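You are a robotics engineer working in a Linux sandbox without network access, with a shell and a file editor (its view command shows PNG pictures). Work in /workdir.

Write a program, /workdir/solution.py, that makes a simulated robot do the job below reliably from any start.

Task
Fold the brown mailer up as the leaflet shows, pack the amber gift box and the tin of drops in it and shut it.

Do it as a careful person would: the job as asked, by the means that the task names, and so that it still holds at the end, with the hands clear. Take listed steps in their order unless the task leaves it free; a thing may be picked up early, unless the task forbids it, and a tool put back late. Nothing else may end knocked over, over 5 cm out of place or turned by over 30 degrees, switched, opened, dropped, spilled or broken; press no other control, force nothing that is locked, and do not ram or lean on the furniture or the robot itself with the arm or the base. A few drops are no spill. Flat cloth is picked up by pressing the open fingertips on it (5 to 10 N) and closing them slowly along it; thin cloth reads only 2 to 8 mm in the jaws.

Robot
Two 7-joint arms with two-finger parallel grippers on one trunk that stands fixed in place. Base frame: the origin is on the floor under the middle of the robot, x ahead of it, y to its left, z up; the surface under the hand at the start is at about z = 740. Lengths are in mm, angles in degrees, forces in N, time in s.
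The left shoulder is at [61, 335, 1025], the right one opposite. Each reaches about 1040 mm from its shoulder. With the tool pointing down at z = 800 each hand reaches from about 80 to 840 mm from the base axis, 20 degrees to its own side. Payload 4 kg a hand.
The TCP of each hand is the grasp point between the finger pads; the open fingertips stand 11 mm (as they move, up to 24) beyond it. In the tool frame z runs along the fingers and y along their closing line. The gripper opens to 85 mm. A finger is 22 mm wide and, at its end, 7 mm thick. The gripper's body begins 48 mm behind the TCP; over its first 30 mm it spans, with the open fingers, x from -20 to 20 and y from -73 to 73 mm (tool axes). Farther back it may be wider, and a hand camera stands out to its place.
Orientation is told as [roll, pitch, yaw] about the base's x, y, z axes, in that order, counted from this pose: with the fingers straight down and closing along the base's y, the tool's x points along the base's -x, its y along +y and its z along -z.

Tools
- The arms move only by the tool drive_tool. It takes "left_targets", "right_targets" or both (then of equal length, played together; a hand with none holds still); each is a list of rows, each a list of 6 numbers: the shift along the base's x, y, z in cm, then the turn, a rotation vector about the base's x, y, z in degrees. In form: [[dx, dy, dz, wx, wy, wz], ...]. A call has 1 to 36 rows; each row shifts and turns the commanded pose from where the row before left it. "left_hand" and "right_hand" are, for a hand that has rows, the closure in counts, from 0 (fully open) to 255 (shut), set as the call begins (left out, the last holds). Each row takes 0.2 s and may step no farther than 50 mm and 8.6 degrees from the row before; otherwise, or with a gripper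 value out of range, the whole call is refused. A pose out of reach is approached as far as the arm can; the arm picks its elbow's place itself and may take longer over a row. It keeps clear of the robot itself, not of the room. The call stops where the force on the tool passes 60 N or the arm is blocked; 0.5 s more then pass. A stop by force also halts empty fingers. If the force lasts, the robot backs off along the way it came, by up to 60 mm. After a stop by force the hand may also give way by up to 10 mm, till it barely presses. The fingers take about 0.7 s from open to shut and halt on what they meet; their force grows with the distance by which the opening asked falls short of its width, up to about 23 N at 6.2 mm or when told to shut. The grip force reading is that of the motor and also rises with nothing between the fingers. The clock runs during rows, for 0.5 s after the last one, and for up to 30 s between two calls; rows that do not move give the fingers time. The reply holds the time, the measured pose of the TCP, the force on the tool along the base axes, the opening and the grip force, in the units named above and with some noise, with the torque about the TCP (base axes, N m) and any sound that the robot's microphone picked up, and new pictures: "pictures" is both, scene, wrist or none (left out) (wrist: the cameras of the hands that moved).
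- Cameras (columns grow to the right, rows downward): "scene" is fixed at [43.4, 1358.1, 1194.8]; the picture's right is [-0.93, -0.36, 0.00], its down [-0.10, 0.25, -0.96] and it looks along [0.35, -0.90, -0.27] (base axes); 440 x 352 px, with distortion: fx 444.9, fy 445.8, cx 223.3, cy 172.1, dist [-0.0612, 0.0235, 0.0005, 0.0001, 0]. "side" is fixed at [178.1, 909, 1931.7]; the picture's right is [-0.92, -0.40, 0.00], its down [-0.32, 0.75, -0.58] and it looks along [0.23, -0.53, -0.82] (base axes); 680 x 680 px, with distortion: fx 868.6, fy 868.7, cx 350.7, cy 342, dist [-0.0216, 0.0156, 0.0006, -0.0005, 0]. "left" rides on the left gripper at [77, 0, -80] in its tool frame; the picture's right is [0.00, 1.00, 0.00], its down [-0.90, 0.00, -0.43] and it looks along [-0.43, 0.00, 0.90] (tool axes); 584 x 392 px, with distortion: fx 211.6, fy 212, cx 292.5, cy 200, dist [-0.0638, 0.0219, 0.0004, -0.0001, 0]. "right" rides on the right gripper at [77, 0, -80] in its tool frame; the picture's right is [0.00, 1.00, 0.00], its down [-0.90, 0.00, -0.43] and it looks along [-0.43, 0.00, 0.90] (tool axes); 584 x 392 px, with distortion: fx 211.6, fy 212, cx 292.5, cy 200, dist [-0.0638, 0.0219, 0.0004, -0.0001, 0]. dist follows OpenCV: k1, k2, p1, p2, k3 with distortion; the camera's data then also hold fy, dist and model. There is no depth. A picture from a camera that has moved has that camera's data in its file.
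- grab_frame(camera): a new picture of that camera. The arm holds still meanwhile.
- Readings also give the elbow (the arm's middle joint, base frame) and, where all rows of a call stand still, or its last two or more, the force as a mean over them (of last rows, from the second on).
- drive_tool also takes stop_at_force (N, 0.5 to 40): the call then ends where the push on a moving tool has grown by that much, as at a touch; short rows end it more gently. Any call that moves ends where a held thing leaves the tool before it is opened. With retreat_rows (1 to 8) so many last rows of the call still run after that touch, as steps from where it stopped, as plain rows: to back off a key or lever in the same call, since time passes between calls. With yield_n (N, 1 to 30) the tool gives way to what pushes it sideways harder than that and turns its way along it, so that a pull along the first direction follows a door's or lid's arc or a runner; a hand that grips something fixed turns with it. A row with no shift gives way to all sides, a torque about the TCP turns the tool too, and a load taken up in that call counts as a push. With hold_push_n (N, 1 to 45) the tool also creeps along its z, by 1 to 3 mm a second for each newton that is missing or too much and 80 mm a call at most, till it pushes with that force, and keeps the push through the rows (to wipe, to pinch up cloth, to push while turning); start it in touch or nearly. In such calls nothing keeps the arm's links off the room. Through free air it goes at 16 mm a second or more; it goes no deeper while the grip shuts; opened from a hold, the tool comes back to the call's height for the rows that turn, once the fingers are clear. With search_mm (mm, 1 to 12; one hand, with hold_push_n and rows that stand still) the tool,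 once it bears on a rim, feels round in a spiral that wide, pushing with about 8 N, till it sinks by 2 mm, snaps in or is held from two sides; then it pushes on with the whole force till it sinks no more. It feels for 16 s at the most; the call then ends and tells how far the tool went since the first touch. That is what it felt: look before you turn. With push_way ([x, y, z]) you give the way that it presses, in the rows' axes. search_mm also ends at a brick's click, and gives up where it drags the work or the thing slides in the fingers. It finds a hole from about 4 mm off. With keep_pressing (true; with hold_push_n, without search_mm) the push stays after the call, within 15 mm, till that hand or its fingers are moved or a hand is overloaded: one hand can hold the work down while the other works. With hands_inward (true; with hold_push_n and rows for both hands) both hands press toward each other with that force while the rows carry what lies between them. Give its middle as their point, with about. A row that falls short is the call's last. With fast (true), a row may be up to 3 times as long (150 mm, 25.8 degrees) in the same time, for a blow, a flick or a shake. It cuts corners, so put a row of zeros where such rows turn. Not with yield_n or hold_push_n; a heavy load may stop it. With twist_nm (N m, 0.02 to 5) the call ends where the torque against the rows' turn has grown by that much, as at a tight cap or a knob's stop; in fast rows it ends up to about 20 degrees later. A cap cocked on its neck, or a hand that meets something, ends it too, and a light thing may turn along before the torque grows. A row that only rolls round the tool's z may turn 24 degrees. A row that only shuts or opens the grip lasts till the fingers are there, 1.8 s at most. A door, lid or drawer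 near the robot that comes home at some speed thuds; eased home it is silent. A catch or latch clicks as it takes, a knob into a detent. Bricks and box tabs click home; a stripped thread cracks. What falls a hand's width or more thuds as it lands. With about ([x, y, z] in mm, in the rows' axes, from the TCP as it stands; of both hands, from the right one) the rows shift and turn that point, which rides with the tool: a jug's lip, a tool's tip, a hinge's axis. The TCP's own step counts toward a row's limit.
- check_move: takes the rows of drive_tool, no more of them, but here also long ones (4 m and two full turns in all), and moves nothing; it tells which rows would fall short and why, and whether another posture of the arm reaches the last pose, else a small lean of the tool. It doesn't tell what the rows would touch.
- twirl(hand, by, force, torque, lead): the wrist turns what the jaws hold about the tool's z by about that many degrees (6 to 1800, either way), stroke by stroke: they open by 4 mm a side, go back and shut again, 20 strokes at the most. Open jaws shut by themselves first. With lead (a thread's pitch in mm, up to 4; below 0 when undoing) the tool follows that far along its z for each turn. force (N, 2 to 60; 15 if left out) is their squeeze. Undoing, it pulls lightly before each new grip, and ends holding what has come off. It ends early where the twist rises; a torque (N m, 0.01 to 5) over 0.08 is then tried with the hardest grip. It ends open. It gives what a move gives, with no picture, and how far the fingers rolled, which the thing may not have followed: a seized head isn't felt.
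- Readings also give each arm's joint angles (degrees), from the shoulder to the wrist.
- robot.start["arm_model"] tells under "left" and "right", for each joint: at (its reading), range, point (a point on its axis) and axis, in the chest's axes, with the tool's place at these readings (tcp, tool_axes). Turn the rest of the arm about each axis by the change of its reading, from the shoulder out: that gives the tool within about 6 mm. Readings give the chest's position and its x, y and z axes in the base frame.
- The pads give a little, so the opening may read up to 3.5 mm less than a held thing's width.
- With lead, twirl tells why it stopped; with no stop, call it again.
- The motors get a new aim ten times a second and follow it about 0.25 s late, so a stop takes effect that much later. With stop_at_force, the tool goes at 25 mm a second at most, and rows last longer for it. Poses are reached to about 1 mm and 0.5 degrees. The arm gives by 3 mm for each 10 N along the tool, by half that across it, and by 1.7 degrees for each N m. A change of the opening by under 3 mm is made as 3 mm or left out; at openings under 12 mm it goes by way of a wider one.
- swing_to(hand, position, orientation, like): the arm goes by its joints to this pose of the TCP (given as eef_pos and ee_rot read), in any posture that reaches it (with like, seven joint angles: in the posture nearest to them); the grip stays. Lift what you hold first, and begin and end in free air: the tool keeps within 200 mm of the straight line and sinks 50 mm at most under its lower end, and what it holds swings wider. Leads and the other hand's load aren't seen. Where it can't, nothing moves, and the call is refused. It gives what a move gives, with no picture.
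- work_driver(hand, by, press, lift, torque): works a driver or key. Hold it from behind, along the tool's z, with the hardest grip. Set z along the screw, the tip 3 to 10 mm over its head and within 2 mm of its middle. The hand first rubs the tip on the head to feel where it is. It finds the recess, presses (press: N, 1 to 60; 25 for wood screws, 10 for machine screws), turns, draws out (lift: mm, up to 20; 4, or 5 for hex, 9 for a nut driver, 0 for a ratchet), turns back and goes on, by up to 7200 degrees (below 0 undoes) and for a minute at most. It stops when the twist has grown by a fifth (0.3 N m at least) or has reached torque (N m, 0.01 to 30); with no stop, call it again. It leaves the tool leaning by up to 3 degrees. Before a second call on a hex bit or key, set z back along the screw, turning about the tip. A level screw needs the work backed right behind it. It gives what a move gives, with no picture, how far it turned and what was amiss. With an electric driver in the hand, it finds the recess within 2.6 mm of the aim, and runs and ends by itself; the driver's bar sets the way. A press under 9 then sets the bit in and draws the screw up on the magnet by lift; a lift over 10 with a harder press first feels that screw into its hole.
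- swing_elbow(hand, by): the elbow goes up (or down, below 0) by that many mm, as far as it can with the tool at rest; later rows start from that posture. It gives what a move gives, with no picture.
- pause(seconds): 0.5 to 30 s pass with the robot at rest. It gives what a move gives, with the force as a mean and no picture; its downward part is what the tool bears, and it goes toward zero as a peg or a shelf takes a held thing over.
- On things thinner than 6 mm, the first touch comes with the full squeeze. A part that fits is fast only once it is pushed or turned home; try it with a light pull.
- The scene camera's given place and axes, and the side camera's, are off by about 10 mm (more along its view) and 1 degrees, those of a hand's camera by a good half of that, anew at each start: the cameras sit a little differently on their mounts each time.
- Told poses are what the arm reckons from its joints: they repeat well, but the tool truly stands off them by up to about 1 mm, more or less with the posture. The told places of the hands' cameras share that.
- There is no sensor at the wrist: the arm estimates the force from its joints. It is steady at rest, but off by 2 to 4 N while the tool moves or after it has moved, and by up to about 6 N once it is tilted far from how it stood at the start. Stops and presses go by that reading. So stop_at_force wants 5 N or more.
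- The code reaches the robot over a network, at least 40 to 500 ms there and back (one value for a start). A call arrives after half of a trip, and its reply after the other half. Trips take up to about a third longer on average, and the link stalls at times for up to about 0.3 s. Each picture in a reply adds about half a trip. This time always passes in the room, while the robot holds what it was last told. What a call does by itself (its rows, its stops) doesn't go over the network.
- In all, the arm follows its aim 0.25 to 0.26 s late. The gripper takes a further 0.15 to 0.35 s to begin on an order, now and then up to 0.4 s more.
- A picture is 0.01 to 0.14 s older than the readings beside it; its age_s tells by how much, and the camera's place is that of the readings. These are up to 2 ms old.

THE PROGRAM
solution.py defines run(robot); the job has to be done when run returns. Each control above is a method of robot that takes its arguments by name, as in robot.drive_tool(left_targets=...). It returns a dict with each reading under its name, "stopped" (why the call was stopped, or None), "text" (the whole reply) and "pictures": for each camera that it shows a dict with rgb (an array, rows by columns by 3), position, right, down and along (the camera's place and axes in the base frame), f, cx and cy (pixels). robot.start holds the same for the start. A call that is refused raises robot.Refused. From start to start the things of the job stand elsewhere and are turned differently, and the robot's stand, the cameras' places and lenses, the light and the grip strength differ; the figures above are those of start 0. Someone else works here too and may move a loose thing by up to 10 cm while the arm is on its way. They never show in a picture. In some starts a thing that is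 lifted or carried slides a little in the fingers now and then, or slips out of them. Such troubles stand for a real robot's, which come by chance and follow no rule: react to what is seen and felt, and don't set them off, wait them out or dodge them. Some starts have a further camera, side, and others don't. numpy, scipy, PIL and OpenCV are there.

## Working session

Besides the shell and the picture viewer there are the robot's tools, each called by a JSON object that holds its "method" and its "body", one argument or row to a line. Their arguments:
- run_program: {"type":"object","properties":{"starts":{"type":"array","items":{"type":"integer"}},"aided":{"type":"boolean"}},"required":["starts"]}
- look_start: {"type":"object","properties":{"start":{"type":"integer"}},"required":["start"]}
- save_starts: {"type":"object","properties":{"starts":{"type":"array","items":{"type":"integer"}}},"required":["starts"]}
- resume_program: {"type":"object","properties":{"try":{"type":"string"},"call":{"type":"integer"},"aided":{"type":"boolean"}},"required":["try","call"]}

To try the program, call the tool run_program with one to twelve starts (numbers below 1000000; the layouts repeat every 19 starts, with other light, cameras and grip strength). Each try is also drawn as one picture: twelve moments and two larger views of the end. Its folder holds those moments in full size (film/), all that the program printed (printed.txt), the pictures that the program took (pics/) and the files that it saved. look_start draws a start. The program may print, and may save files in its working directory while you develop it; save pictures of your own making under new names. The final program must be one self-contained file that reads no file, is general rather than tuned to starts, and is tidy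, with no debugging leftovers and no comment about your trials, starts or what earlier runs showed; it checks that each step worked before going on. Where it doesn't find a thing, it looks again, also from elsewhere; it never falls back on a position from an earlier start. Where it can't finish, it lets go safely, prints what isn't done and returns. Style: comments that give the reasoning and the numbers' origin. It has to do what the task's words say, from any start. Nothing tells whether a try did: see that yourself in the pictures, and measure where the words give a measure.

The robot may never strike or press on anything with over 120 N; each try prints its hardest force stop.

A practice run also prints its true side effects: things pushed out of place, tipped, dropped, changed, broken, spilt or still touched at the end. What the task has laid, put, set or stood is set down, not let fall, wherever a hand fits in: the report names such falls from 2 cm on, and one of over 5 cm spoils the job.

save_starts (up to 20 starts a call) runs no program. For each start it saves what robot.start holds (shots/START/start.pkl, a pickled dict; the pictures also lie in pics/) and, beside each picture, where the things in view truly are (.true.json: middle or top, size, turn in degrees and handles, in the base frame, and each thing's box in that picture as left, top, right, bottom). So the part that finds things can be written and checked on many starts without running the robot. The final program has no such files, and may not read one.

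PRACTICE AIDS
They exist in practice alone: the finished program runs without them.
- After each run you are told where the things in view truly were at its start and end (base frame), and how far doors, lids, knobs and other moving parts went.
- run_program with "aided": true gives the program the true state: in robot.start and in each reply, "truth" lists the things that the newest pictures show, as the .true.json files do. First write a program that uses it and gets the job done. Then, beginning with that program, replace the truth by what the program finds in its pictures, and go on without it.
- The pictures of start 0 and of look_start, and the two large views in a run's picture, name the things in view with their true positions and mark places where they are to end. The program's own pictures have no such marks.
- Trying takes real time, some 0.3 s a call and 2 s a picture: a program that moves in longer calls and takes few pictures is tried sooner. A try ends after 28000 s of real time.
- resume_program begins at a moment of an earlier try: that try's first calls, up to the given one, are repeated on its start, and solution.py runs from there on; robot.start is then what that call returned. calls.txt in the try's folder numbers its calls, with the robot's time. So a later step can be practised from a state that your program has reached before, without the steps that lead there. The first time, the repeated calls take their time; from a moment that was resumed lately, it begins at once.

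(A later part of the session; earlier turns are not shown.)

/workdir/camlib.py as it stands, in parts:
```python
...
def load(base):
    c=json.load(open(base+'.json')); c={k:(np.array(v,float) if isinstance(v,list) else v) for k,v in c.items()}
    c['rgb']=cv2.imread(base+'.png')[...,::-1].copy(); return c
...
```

```bash
cd /workdir; ls; ls runs; cat lib0.py; cat lg; cat camlib.py; cat mont.py
```

```text
camlib.py
lg
lib0.py
mont.py
pics
runs
shots
solution.py
start0
t1.py
t2.py
t3.py
t4.py
t5.py
t6.py
tools_sheet.py
view
002_start5
003_start5
004_start5
005_start5
006_start5
007_start5
007_start8
008_start5
009_start5
010_start5
011_start10
011_start5
011_start8
012_start8
013_start24
013_start27
013_start5
013_start8
014_start5
015_start27
015_start5
015_start8
016_start27
016_start5
016_start8
import numpy as np, cv2, json, time
from scipy.spatial.transform import Rotation as Rot
R0=np.diag([-1.,1.,-1.])
def rpy(r,p,y): return Rot.from_euler('xyz',[r,p,y],degrees=True).as_matrix()@R0
def rot(ax,a): return Rot.from_rotvec(np.array(ax,float)*a,degrees=True).as_matrix()
def V(*a): return np.array(a,float)
SHORT={'front wall':'F','back wall':'B','lid':'lid','tuck flap':'tuck','left front ear':'LFe','right front ear':'RFe','left back ear':'LBe','right back ear':'RBe','left outer wall':'Lo','left wall top':'Lt','left inner wall':'Li','right outer wall':'Ro','right wall top':'Rt','right inner wall':'Ri','left lid wing':'Lw','right lid wing':'Rw'}
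def log(*a):
    with open('log.txt','a') as f: print(*a,file=f)
class Bot:
    def __init__(s,robot):
        s.r=robot; s.last=robot.start
        s.cmd={h:s.pose(h) for h in('left','right')}
    def pose(s,h): return np.array(s.last[h+'_eef_pos'],float), rpy(*s.last[h+'_ee_rot'])
    def rows(s,h,way,step=40,turn=8):
        p,R=s.cmd[h]; out=[]
        for q,Q in way:
            q=np.array(q,float); w=Rot.from_matrix(Q@R.T).as_rotvec(degrees=True)
            n=max(1,int(np.ceil(max(np.linalg.norm(q-p)/step,np.linalg.norm(w)/turn))))
            out+=[[float(x) for x in list((q-p)/n/10)+list(w/n)]]*n; p,R=q,Q
        s.cmd[h]=(p,R); return out
    def go(s,left=None,right=None,step=40,turn=8,lh=None,rh=None,**k):
        rows={h:s.rows(h,w,step,turn) for h,w in(('left',left),('right',right)) if w is not None}
        n=max(len(r) for r in rows.values())
        for h in rows: rows[h]=rows[h]+[[0.]*6]*(n-len(rows[h]))
        for i in range(0,n,36):
            a={h+'_targets':r[i:i+36] for h,r in rows.items()}
            if lh is not None: a['left_hand']=lh
            if rh is not None: a['right_hand']=rh
            s.last=s.r.drive_tool(**a,**k)
            far=[l for l in s.last['text'].split('\n') if 'reach' in l or 'short' in l]
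            if far:
                log('   FAR',far)
                for h in rows: s.cmd[h]=s.pose(h)
                break
            if s.last['stopped']:
                log('   STOP',s.last['stopped'][:90])
                for h in rows: s.cmd[h]=s.pose(h)
                break
        return s.last
    def rel(s,h,d,**k):
        p,R=s.cmd[h]; return s.go(**{h:[(p+np.array(d,float),R)]},**k)
    def show(s,tag):
        t={x['name']:x for x in s.last.get('truth',[])}
        m=t.get('brown mailer',{})
        a=' '.join('%s=%g'%(v,t['brown mailer '+k]['now']) for k,v in SHORT.items() if 'brown mailer '+k in t and abs(t['brown mailer '+k]['now'])>0.5)
        L=s.last
        f=lambda v:','.join('%.0f'%x for x in v); g=lambda v:','.join('%.1f'%x for x in v)
        log(tag,'|',f(m.get('centre',[])),m.get('yaw'),m.get('tilt'),a,'| L',g(L['left_contact_force']),'R',g(L['right_contact_force']))
def true_frame(truth):
    """mailer frame from the unfolded parts' pivots"""
    t={x['name']:x for x in truth}; m=t['brown mailer']
    loc={'brown mailer':(0,0)}; A=[(0,0)]; B=[m['centre'][:2]]
    for n,q in (('front wall',(0,-66.7)),('back wall',(0,66.7)),('left outer wall',(-108.5,0)),('right outer wall',(108.5,0))):
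        if 'brown mailer '+n in t: A.append(q); B.append(t['brown mailer '+n]['pivot'][:2])
    for n,s in (('left',-1),('right',1)):
        for k,u in (('wall top',176.5),('inner wall',183.1)):
            x=t.get('brown mailer %s %s'%(n,k))
            if x and x['pivot'][2]<744: A.append((s*u,0)); B.append(x['pivot'][:2])
    A=np.array(A,float);B=np.array(B,float); a=A-A.mean(0); b=B-B.mean(0)
    yaw=np.degrees(np.arctan2((a[:,0]*b[:,1]-a[:,1]*b[:,0]).sum(),(a*b).sum())) if len(A)>2 else m['yaw']
    M=rot([0,0,1],yaw); c=B.mean(0)-M[:2,:2]@A.mean(0)
    return V(c[0],c[1],740),yaw,M
def ang(b,n): return {x['name']:x for x in b.last['truth']}.get('brown mailer '+n,{'now':np.nan})['now']
def give(R,F):
    """command offset that makes the tool push with F"""
    a=R[:,2]; F=np.array(F,float); ax=a*(a@F); return 0.36*ax+0.66*(F-ax)
#!/bin/bash
# newest run's logs
n=$(ls -d /workdir/runs/* | sed 's/.*\///; s/_.*//' | sort -n | tail -1)
for d in /workdir/runs/${n}_*; do echo "== $d"; cat $d/log.txt 2>/dev/null; done
import numpy as np,cv2,json
def load(base):
    c=json.load(open(base+'.json')); c={k:(np.array(v,float) if isinstance(v,list) else v) for k,v in c.items()}
    c['rgb']=cv2.imread(base+'.png')[...,::-1].copy(); return c
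def project(c,P):
    d=np.asarray(P,float)-c['position']; z=d@c['along']; x=d@c['right']/z; y=d@c['down']/z
    k1,k2,p1,p2,k3=c['dist']; r2=x*x+y*y; f=1+k1*r2+k2*r2*r2+k3*r2**3
    xd=x*f+2*p1*x*y+p2*(r2+2*x*x); yd=y*f+p1*(r2+2*y*y)+2*p2*x*y
    return np.stack([c['f']*xd+c['cx'],c['fy']*yd+c['cy']],-1)
import sys,cv2,numpy as np,os
# mont.py out cols scale files...
out,cols,sc=sys.argv[1],int(sys.argv[2]),float(sys.argv[3])
ims=[]
for f in sys.argv[4:]:
    im=cv2.imread(f); im=cv2.resize(im,None,fx=sc,fy=sc,interpolation=cv2.INTER_CUBIC if sc>1 else cv2.INTER_AREA)
    cv2.putText(im,os.path.basename(f)[:-4],(4,16),0,0.55,(0,0,255),2); ims.append(im)
H=max(i.shape[0] for i in ims); W=max(i.shape[1] for i in ims)
ims=[cv2.copyMakeBorder(i,0,H-i.shape[0],0,W-i.shape[1],0) for i in ims]
while len(ims)%cols: ims.append(ims[0]*0)
cv2.imwrite(out,np.vstack([np.hstack(ims[i:i+cols]) for i in range(0,len(ims),cols)]))
```

View /workdir/view/leaf.png

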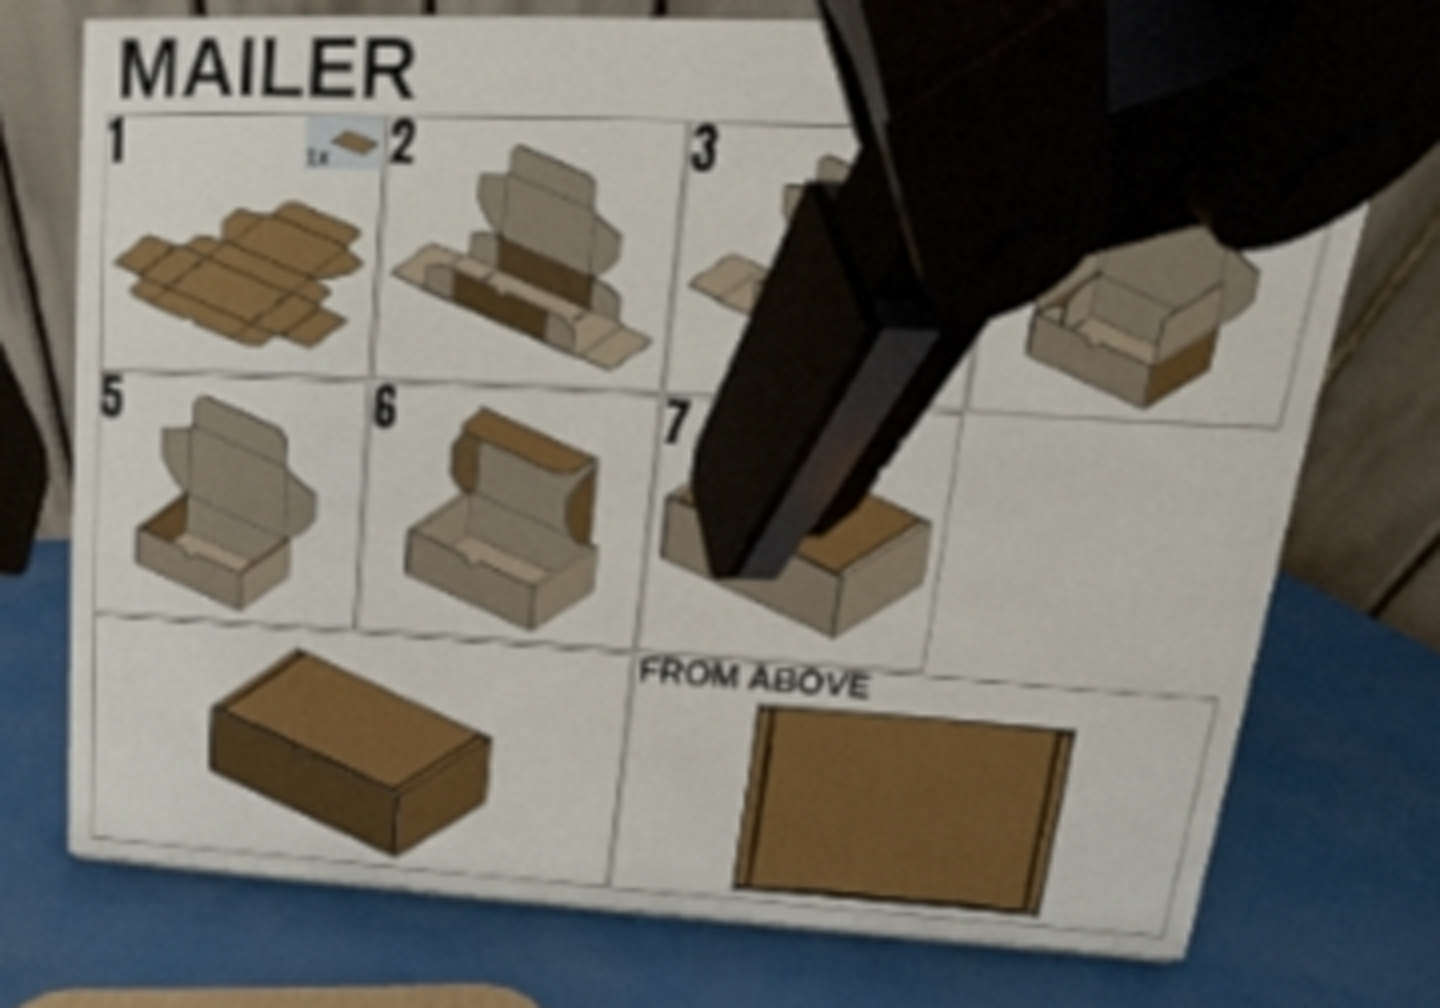

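View /workdir/start0/pics/000_side.png

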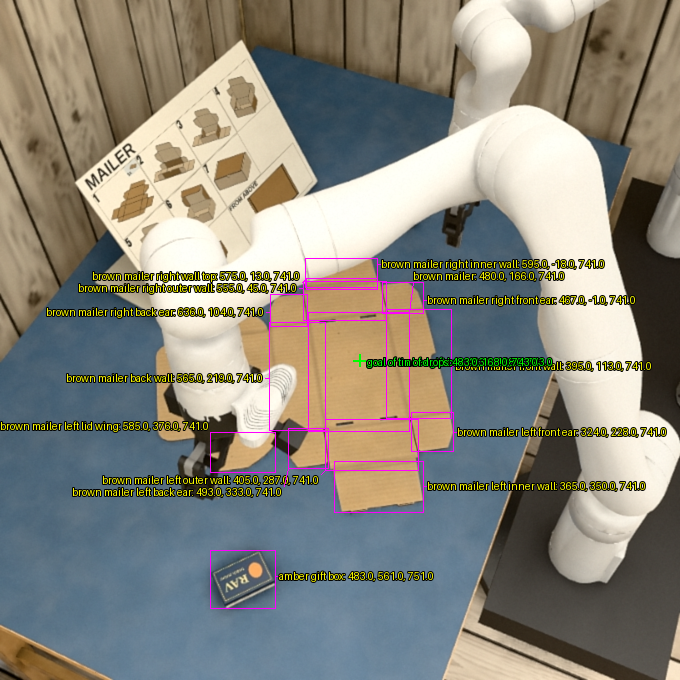

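```bash
cd /workdir; ls shots/5 shots/5/*; python3 - <<'E'
import json,glob
f=sorted(glob.glob('shots/5/**/*.true.json',recursive=True))
print(f)
d=json.load(open([x for x in f if 'side' in x or 'scene' in x][-1]))
for x in (d if isinstance(d,list) else d.get('things',d)): print(json.dumps(x)[:600])
E
cat runs/016_start5/solution.py | sed -n '58,200p'; cat runs/016_start8/log.txt
```

```text
shots/5/start.pkl

shots/5:
pics
start.pkl

shots/5/pics:
000_left.json
000_left.png
000_left.true.json
000_right.json
000_right.png
000_right.true.json
000_scene.json
000_scene.png
000_scene.true.json
000_side.json
000_side.png
000_side.true.json
['shots/5/pics/000_left.true.json', 'shots/5/pics/000_right.true.json', 'shots/5/pics/000_scene.true.json', 'shots/5/pics/000_side.true.json']
{"name": "brown mailer", "centre": [431.0, -50.0, 741.0], "size": [216.0, 133.0, 3.0], "yaw": -89.0, "tilt": 0, "foot_top_z": [740.0, 743.0], "box": [326, 341, 424, 440]}
{"name": "amber gift box", "centre": [655.0, 203.0, 751.0], "size": [75.0, 50.0, 22.0], "yaw": -127.0, "tilt": 0, "foot_top_z": [740.0, 762.0], "box": [188, 437, 240, 482]}
{"name": "brown mailer inside", "top": [435.0, -50.0, 743.0], "size": [172.0, 106.0], "yaw": -89.0}
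{"name": "tin of drops", "centre": [607.0, -255.0, 750.0], "size": [54.0, 54.0, 20.0], "yaw": -81.0, "tilt": 0, "foot_top_z": [740.0, 760.0], "box": [311, 284, 337, 305]}
{"name": "brown mailer left inner wall", "centre": [427.0, 167.0, 741.0], "handles": [[426.0, 193.0, 741.0]], "moves": "turns", "axis": [1.0, 0.02, 0.0], "pivot": [427.0, 133.0, 741.0], "now": 0.0, "shut_open": [90.0, 0.0], "box": [306, 455, 385, 502]}
{"name": "brown mailer right back ear", "centre": [533.0, -183.0, 741.0], "handles": [[529.0, -207.0, 741.0]], "moves": "turns", "axis": [-1.0, -0.02, 0.0], "pivot": [534.0, -153.0, 741.0], "now": 0.0, "shut_open": [90.0, 0.0], "box": [331, 316, 365, 342]}
{"name": "brown mailer right inner wall", "centre": [435.0, -266.0, 741.0], "handles": [[435.0, -292.0, 741.0]], "moves": "turns", "axis": [-1.0, -0.02, 0.0], "pivot": [434.0, -233.0, 741.0], "now": 0.0, "shut_open": [90.0, 0.0], "box": [371, 295, 396, 321]}
{"name": "brown mailer left wall top", "centre": [427.0, 130.0, 741.0], "moves": "turns", "axis": [1.0, 0.02, 0.0], "pivot": [427.0, 127.0, 741.0], "now": 0.0, "shut_open": [90.0, 0.0], "box": [316, 452, 386, 472]}
{"name": "brown mailer left back ear", "centre": [527.0, 87.0, 741.0], "handles": [[523.0, 111.0, 741.0]], "moves": "turns", "axis": [1.0, 0.02, 0.0], "pivot": [530.0, 57.0, 741.0], "now": 0.0, "shut_open": [90.0, 0.0], "box": [288, 414, 326, 447]}
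{"name": "brown mailer right wall top", "centre": [434.0, -230.0, 741.0], "moves": "turns", "axis": [-1.0, -0.02, 0.0], "pivot": [434.0, -226.0, 741.0], "now": 0.0, "shut_open": [90.0, 0.0], "box": [370, 316, 398, 324]}
{"name": "brown mailer left outer wall", "centre": [428.0, 93.0, 741.0], "moves": "turns", "axis": [1.0, 0.02, 0.0], "pivot": [429.0, 59.0, 741.0], "now": 0.0, "shut_open": [90.0, 0.0], "box": [315, 423, 397, 470]}
{"name": "brown mailer right lid wing", "centre": [634.0, -168.0, 741.0], "handles": [[648.0, -194.0, 741.0]], "moves": "turns", "axis": [-1.0, -0.02, 0.0], "pivot": [630.0, -143.0, 741.0], "now": 0.0, "shut_open": [90.0, 0.0]}
{"name": "brown mailer right outer wall", "centre": [434.0, -192.0, 741.0], "moves": "turns", "axis": [-1.0, -0.02, 0.0], "pivot": [433.0, -158.0, 741.0], "now": 0.0, "shut_open": [90.0, 0.0], "box": [359, 318, 421, 354]}
{"name": "brown mailer left lid wing", "centre": [629.0, 77.0, 741.0], "handles": [[642.0, 102.0, 741.0]], "moves": "turns", "axis": [1.0, 0.02, 0.0], "pivot": [627.0, 51.0, 741.0], "now": 0.0, "shut_open": [90.0, 0.0], "box": [230, 396, 292, 428]}
{"name": "brown mailer left front ear", "centre": [329.0, 83.0, 741.0], "handles": [[333.0, 108.0, 741.0]], "moves": "turns", "axis": [1.0, 0.02, 0.0], "pivot": [328.0, 53.0, 741.0], "now": -0.0, "shut_open": [90.0, 0.0], "box": [392, 438, 433, 472]}
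{"name": "brown mailer right front ear", "centre": [334.0, -187.0, 741.0], "handles": [[339.0, -211.0, 741.0]], "moves": "turns", "axis": [-1.0, -0.02, 0.0], "pivot": [332.0, -157.0, 741.0], "now": -0.0, "shut_open": [90.0, 0.0]}
            x=t.get('brown mailer %s %s'%(n,k))
            if x and x['pivot'][2]<744: A.append((s*u,0)); B.append(x['pivot'][:2])
    A=np.array(A,float);B=np.array(B,float); a=A-A.mean(0); b=B-B.mean(0)
    yaw=np.degrees(np.arctan2((a[:,0]*b[:,1]-a[:,1]*b[:,0]).sum(),(a*b).sum())) if len(A)>2 else m['yaw']
    M=rot([0,0,1],yaw); c=B.mean(0)-M[:2,:2]@A.mean(0)
    return V(c[0],c[1],740),yaw,M
def ang(b,n): return {x['name']:x for x in b.last['truth']}.get('brown mailer '+n,{'now':np.nan})['now']
def give(R,F):
    """command offset that makes the tool push with F"""
    a=R[:,2]; F=np.array(F,float); ax=a*(a@F); return 0.36*ax+0.66*(F-ax)
def run(robot):
    t0=time.time()
    b=Bot(robot)
    c,yaw,M=true_frame(robot.start['truth']); ps=yaw+90
    W=lambda u,v,z: c+M@V(u,v,z)
    def P(u,v,z,R,t=(0,0,24)): return (W(u,v,z)-R@V(*t),R)
    def rd(tag): b.show('%s [%.0f]'%(tag,b.last['time_s']))
    R=rpy(0,0,ps)
    b.go(left=[P(-140,170,170,R)],right=[P(140,170,170,R)],pictures='wrist'); rd('look')
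    def D(z,a=0,dv=0):
        m=rot([0,0,1],a); return {h:[P(*(m@V(u,0,z)+V(0,dv,0)),rpy(0,0,ps+a))] for h,u in (('left',-212),('right',212))}
    b.go(**D(12),lh=255,rh=255); b.go(**D(-1),step=8); rd('touch')
    b.go(**D(-1,-ps,-40),step=10); rd('turn -40'); log(b.pose('left')[0]-b.cmd['left'][0],b.pose('right')[0]-b.cmd['right'][0])
    b.go(**D(20,-ps,-40),step=20); rd('up')
    c,yaw,M=true_frame(b.last['truth']); ps=yaw+90; log(c,yaw)
    Rl=rpy(0,0,ps+19); H=lambda z:P(-30,0,z,rpy(12,0,ps))
    def E(th,d,dz=-1):
        t=np.radians(th); r=180-d*0.95
        return P(-132+d*0.32,66.7+r*np.cos(t),r*np.sin(t)+dz,Rl,(11,0,24))
    b.go(left=[E(0,-7,20)],right=[H(20)])
    b.go(left=[E(0,-7)],right=[H(-10)],step=10); rd('down')
    for k in range(3):
        b.go(left=[E(0,6)]); rd('pre'); log(b.pose('left')[0]-b.cmd['left'][0],b.pose('right')[0]-b.cmd['right'][0])
        b.go(left=[E(4,6),E(10,6),E(18,6),E(26,6),E(34,6),E(42,6)]); rd('lift')
        b.go(left=[E(34,6),E(26,5),E(20,4),E(16,0),E(14,-10),E(0,-7,30)]); rd('rel')
        if ang(b,'back wall')+0.6*ang(b,'lid')>3.5: break
        b.go(left=[E(0,-7)],step=15)
    else: return
    Rs=rpy(-50,0,ps)
    def S(th,u=-66,r=215):
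        t=np.radians(th); cs,sn=np.cos(t),np.sin(t)
        o=1.5+11*sn+(30*cs if cs>0 else -5.4*cs)
        return P(u,66.7+r*cs+o*sn,max(6,1.5+r*sn-o*cs),Rs)
    b.go(left=[P(-125,285,50,Rs),S(0,-110)]); b.go(left=[S(0)],step=15); rd('under')
    def arc(a,e): return [S(t) for t in np.linspace(a,e,int(abs(a-e)/8)+2)[1:]]
    cur=0
    for a in (15,25,35,50,65,80,70,55,40):
        b.go(left=arc(cur,a)); rd('S%d'%a); cur=a
    O=lambda z:P(200,0,z,rpy(20,0,ps))
    b.go(right=[H(30),O(30),O(8)]); b.go(right=[O(-9)],step=8); rd('side hold')
    for a in (55,70,85,110,135,160,150,130,110,90,80,110,140,165,178,165,140,115,100,88):
        b.go(left=arc(cur,a)); rd('S%d'%a); cur=a
    b.go(left=[S(cur,-200),P(-260,60,200,rpy(-20,0,ps))],right=[O(60),P(230,20,300,rpy(0,0,ps-90))],rh=0); rd('free')
    B,L=np.radians(ang(b,'back wall')),np.radians(ang(b,'back wall')+ang(b,'lid'))
    v=66.7+67.3*np.cos(B)+175*np.cos(L); z=67.3*np.sin(B)+175*np.sin(L)
    G=lambda v,z:P(0,v,z,rpy(0,0,ps-90),(0,0,12))
    b.go(right=[G(v,300),G(v,z)]); b.go(right=[G(v,z)]*5,rh=255); rd('pinch %.1f'%b.last['right_grip_width'])
    for dz in (40,80,120):
        b.go(right=[G(v,z+dz)],step=20); rd('lift%d'%dz)
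    b.go(right=[G(v,z)],step=25); rd('down')
    b.go(right=[G(v,z)]*3+[G(v,z+60)],rh=0); rd('open')
    b.go(left=[b.cmd['left']],pictures='both')
    log('real',time.time()-t0,'sim',b.last['time_s'])
look [2] | 412,84,741 -98.0 0  | L 2.1,0.8,0.6 R -0.6,-0.7,0.6
touch [5] | 412,84,742 -98.0 0  | L -0.3,0.7,12.3 R -2.0,-1.2,10.7
turn -40 [7] | 387,89,742 -93.0 0  | L 7.4,-1.3,10.7 R -0.7,0.5,10.4
[ 4.50429424 -1.41588827  3.7       ] [1.00429424 0.68411173 3.8       ]
up [8] | 386,88,742 -93.0 0  | L 1.4,-0.5,1.0 R -0.8,-0.2,-0.6
[386.32647751  88.44642262 740.        ] -92.94650696503092
down [12] | 386,88,741 -93.0 0  | L 1.5,-0.7,4.9 R -4.4,-6.2,24.5
pre [12] | 386,88,741 -93.0 0  | L 9.8,1.3,0.7 R -4.6,-6.4,25.2
[4.33451226 1.59193004 1.        ] [-0.11208727 -0.62347771 12.62445758]
lift [15] | 386,89,741 -93.0 0 Lw=0.7 | L 1.3,0.5,0.8 R -4.3,-6.1,24.6
rel [17] | 386,89,741 -93.0 0 tuck=0.7 Lw=0.7 | L 1.4,-0.8,0.7 R -4.5,-6.2,24.8
pre [19] | 386,89,741 -93.0 0 tuck=0.7 Lw=0.6 | L 7.6,-0.3,2.0 R -4.3,-6.0,24.7
[4.53451226 1.29193004 1.2       ] [-1.20872691e-02 -5.23477713e-01  1.26244576e+01]
lift [21] | 386,89,741 -93.0 0 B=27.8 lid=18.3 tuck=0.7 Lw=11.8 | L 7.1,-0.6,1.1 R -4.5,-6.0,24.8
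rel [23] | 386,89,741 -93.0 0 B=5.5 lid=3.3 tuck=0.7 Lw=1.2 | L -0.2,-0.6,0.6 R -4.6,-6.0,24.8
under [26] | 386,90,741 -95.0 0 B=6.8 lid=3.4 tuck=0.6 Lw=1.2 | L 6.2,4.0,0.9 R -4.3,-4.5,24.1
S15 [27] | 386,90,741 -96.0 0 B=10.7 lid=4.8 Lw=1.2 | L 3.4,3.1,0.0 R -3.3,-4.3,23.8
S25 [28] | 386,90,741 -96.0 0 B=18 lid=8.9 Lw=1.2 | L 3.6,-0.2,-1.7 R -2.9,-4.1,23.7
S35 [29] | 387,90,741 -96.0 0 B=25.4 lid=12.9 Lw=1.2 | L 3.5,-0.7,0.8 R -2.7,-4.0,23.7
S50 [30] | 387,90,741 -96.0 0 B=39.1 lid=15.1 tuck=1.4 Lw=1.2 | L 3.7,-1.1,0.6 R -2.6,-3.8,23.8
S65 [31] | 387,90,741 -96.0 0 B=54.2 lid=15.3 tuck=1.6 Lw=1.2 | L 4.8,-2.8,-0.4 R -2.6,-4.0,23.7
S80 [32] | 387,90,741 -96.0 0 B=69.8 lid=14.9 tuck=1.6 Lw=1.2 | L 4.8,-0.3,1.3 R -2.6,-4.1,23.5
S70 [34] | 387,90,741 -96.0 0 B=61.7 lid=11.9 tuck=1.6 Lw=1.2 | L 3.7,0.4,2.5 R -2.6,-3.8,23.4
S55 [35] | 387,90,741 -96.0 0 B=48.8 lid=8.8 tuck=1.6 Lw=1.2 | L 1.6,-1.4,0.6 R -2.6,-3.7,23.4
S40 [36] | 387,90,741 -96.0 0 B=35.5 lid=6.1 tuck=1.6 Lw=1.2 | L 2.0,-0.5,2.2 R -2.6,-3.6,23.2
side hold [40] | 384,88,742 -96.0 0 B=34.7 lid=5.9 tuck=1.6 Lw=1.2 | L 3.8,-1.9,2.2 R -6.4,-3.3,32.4
S55 [41] | 384,88,745 -96.0 2 B=47 lid=7.7 tuck=1.6 RFe=1.3 Ro=1.4 Lw=1.2 | L 4.6,-0.6,1.6 R -5.5,-4.7,33.7
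S70 [42] | 384,88,748 -96.0 3 B=60.8 lid=10.1 tuck=1.6 RFe=1.4 Ro=1.7 Rt=0.6 Lw=1.2 | L 4.6,-0.7,2.1 R -5.3,-5.0,34.2
S85 [43] | 384,88,750 -96.0 3 B=76.3 lid=12.3 tuck=1.6 RFe=1.5 RBe=-0.7 Ro=1.8 Rt=1 Ri=0.6 Lw=1.2 | L 5.9,-0.9,0.6 R -5.5,-5.2,34.6
S110 [45] | 384,88,742 -96.0 0 B=102.4 lid=11.3 tuck=1.6 RFe=1.3 RBe=-1.4 Lw=1.2 | L 5.8,-2.3,2.6 R -5.3,-5.0,33.9
S135 [46] | 384,88,742 -96.0 0 lid=11.3 tuck=1.6 RFe=1.3 RBe=-1.4 Lw=1.2 | L 4.1,-0.4,4.4 R -5.2,-4.8,33.8
   FAR ['left hand out of reach, approached as far as the arm can: row 4 (row 4: joint 4 at its end (1 is at the shoulder); short by 11.0 mm and 0.0 degrees)']
S160 [48] | 384,88,742 -96.0 0 lid=27.3 tuck=1.8 RFe=1.3 RBe=-3 Lw=1.2 | L 4.9,-0.5,2.9 R -5.3,-4.6,33.4
S150 [48] | 384,88,742 -96.0 0 lid=19.6 tuck=1.8 RFe=1.3 RBe=-3.4 Lw=1.2 | L 4.5,-1.0,2.3 R -5.2,-4.7,33.2
S130 [50] | 384,88,742 -96.0 0 lid=15.3 tuck=1.8 RFe=1.3 LBe=-1.2 RBe=-1.2 Lw=1.2 | L 1.7,-2.4,2.4 R -5.2,-4.8,33.4
S110 [52] | 384,88,742 -96.0 0 B=101 lid=13.4 tuck=1.8 RFe=1.3 LBe=-1.2 RBe=-1.2 Lw=1.2 | L 3.0,0.0,1.5 R -5.3,-4.4,33.0
S90 [53] | 384,88,742 -96.0 0 B=82.6 lid=11.4 tuck=1.6 RFe=1.3 LBe=-1.2 RBe=-1.2 Lw=1.2 | L 2.2,0.1,2.1 R -5.4,-4.5,33.4
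S80 [54] | 384,88,742 -96.0 0 B=72.7 lid=10.4 tuck=1.5 RFe=1.3 LBe=-1.2 RBe=-1.2 Lw=1.2 | L 2.3,-0.8,2.4 R -5.4,-4.3,33.4
S110 [55] | 384,88,742 -96.0 0 B=102.3 lid=11.8 tuck=1.5 RFe=1.3 LBe=-1.2 RBe=-1.2 Lw=1.2 | L 3.4,-1.4,2.8 R -5.1,-5.0,33.7
S140 [57] | 384,88,742 -96.0 0 lid=14.7 tuck=1.5 RFe=1.3 RBe=-1.2 Lw=1.2 | L 3.4,-1.1,1.6 R -5.2,-4.4,33.0
   FAR ['left hand out of reach, approached as far as the arm can: row 4 (row 4: joint 4 at its end (1 is at the shoulder); short by 25.0 mm and 0.0 degrees)']
S165 [59] | 384,88,742 -96.0 0 lid=28.6 tuck=2.7 RFe=1.3 RBe=-4.2 Lw=1.2 | L 3.3,-1.2,1.6 R -5.2,-4.6,33.5
   FAR ['left hand out of reach, approached as far as the arm can: row 1 (row 1: joint 4 at its end (1 is at the shoulder); short by 17.0 mm and 0.0 degrees)']
S178 [60] | 384,88,742 -96.0 0 lid=30.7 tuck=2.7 RFe=1.3 RBe=-5.2 Lw=1.2 | L 3.3,-0.8,3.8 R -5.2,-4.9,33.2
   FAR ['left hand out of reach, approached as far as the arm can: row 1 (row 1: joint 4 at its end (1 is at the shoulder); short by 11.0 mm and 0.0 degrees)']
S165 [60] | 384,88,742 -96.0 0 lid=33.7 tuck=2.7 RFe=1.3 RBe=-6 Lw=1.2 | L 3.1,-1.6,4.6 R -5.3,-4.7,33.4
S140 [62] | 384,88,742 -96.0 0 lid=20 tuck=2.1 RFe=1.3 RBe=-1.1 Lw=1.2 | L 2.8,-2.0,2.4 R -5.2,-4.5,33.0
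S115 [63] | 384,88,742 -96.0 0 B=103.3 lid=17.1 tuck=1.7 RFe=1.3 LBe=-1.1 RBe=-1.1 Lw=1.2 | L 2.9,0.2,0.8 R -5.2,-4.3,33.1
S100 [64] | 384,88,742 -96.0 0 B=89.7 lid=15.3 tuck=1.6 RFe=1.3 LBe=-1.1 RBe=-1.1 Lw=1.2 | L 2.6,-1.3,2.7 R -5.3,-4.5,33.1
S88 [66] | 384,88,742 -96.0 0 B=78.8 lid=14 tuck=1.5 RFe=1.3 LBe=-1.1 RBe=-1.1 Lw=1.2 | L 3.8,0.0,1.7 R -5.1,-4.8,33.4
free [70] | 384,88,741 -96.0 0 lid=14 tuck=1.5 LBe=-1.1 RBe=-1.1 Lw=1.2 | L 3.9,-2.4,1.5 R -0.9,-1.3,-0.3
```

```bash
cd /workdir; python3 - <<'E'
import pickle,json
s=pickle.load(open('shots/5/start.pkl','rb'))
print(s.keys())
print(json.dumps(s['arm_model'])[:3500])
E
cat t6.py | head -80
```

```text
dict_keys(['stopped', 'text', 'time_s', 'left_eef_pos', 'left_ee_rot', 'left_contact_force', 'left_ft_torque', 'left_grip_width', 'left_grip_force', 'left_joint angles', 'left_elbow', 'right_eef_pos', 'right_ee_rot', 'right_contact_force', 'right_ft_torque', 'right_grip_width', 'right_grip_force', 'right_joint angles', 'right_elbow', 'chest position', 'chest axes', 'pictures', 'arm_model'])
{"left": {"at": [-4.65, 28.76, -34.24, 85.23, 16.69, 71.03, 148.34], "range": [[-175.0, 175.0], [-126.0, 126.0], [-175.0, 175.0], [2.0, 145.0], [-175.0, 175.0], [-117.0, 117.0], [-175.0, 175.0]], "point": [[60.0, 330.0, -128.4], [59.6, 335.4, 0.0], [159.9, 349.9, 184.4], [258.1, 352.6, 370.6], [423.2, 243.5, 304.9], [508.4, 190.7, 270.6], [508.7, 190.5, 103.2]], "axis": [[0.0, 0.0, -1.0], [-0.081, 0.9967, 0.0], [0.4796, 0.039, 0.8766], [0.4247, 0.8639, -0.2708], [0.8051, -0.4972, -0.3234], [0.5257, 0.8506, 0.0011], [0.002, 0.0001, -1.0]], "slides": [false, false, false, false, false, false, false], "tcp": [508.9, 190.5, -38.9], "tool_axes": [[-1.0, 0.001, -0.002], [0.001, 1.0, 0.0001], [0.002, 0.0001, -1.0]]}, "right": {"at":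 [-29.26, 41.74, -61.81, 81.11, 36.72, 78.68, 146.66], "range": [[-175.0, 175.0], [-126.0, 126.0], [-175.0, 175.0], [2.0, 145.0], [-175.0, 175.0], [-117.0, 117.0], [-175.0, 175.0]], "point": [[60.0, -330.0, -128.4], [57.4, -334.7, 0.0], [176.4, -408.7, 157.0], [296.4, -472.5, 317.7], [465.0, -355.5, 280.7], [551.7, -298.2, 260.0], [551.7, -297.9, 92.6]], "axis": [[0.0, 0.0, 1.0], [0.4888, 0.8724, 0.0], [-0.5807, 0.3254, -0.7462], [-0.3428, 0.7337, 0.5867], [-0.8193, -0.5391, 0.1954], [-0.5496, 0.8354, 0.0003], [-0.0005, -0.0007, 1.0]], "slides": [false, false, false, false, false, false, false], "tcp": [551.8, -297.8, -49.5], "tool_axes": [[-1.0, 0.0, -0.0005], [0.0, 1.0, 0.0007], [0.0005, 0.0007, -1.0]]}}
import json,glob,numpy as np,cv2
from lib0 import *
from camlib import *
out=[]
for s in (2,3,4,11,16,17):
    T={}
    for f in glob.glob(f'shots/{s}/pics/*.true.json'):
        for t in json.load(open(f))['things']: T[t['name']]=t
    c,yaw,M=true_frame(list(T.values()))
    cam=load(f'shots/{s}/pics/000_right')
    u,v=np.meshgrid(np.arange(-190,190,.6),np.arange(345,50,-.6))
    P=c+np.stack([u,v,0*u+3],-1)@M.T
    px=project(cam,P).astype(np.float32)
    im=cv2.remap(cam['rgb'],px[...,0],px[...,1],cv2.INTER_CUBIC)[...,::-1].copy()
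    for x in range(-150,200,50): cv2.line(im,(int((x+190)/.6),0),(int((x+190)/.6),999),(255,255,255),1)
    for y in range(100,350,50): cv2.line(im,(0,int((345-y)/.6)),(999,int((345-y)/.6)),(255,255,255),1)
    out.append(im)
cv2.imwrite('view/a.png',np.vstack([np.hstack(out[:2]),np.hstack(out[2:4]),np.hstack(out[4:])]))
```

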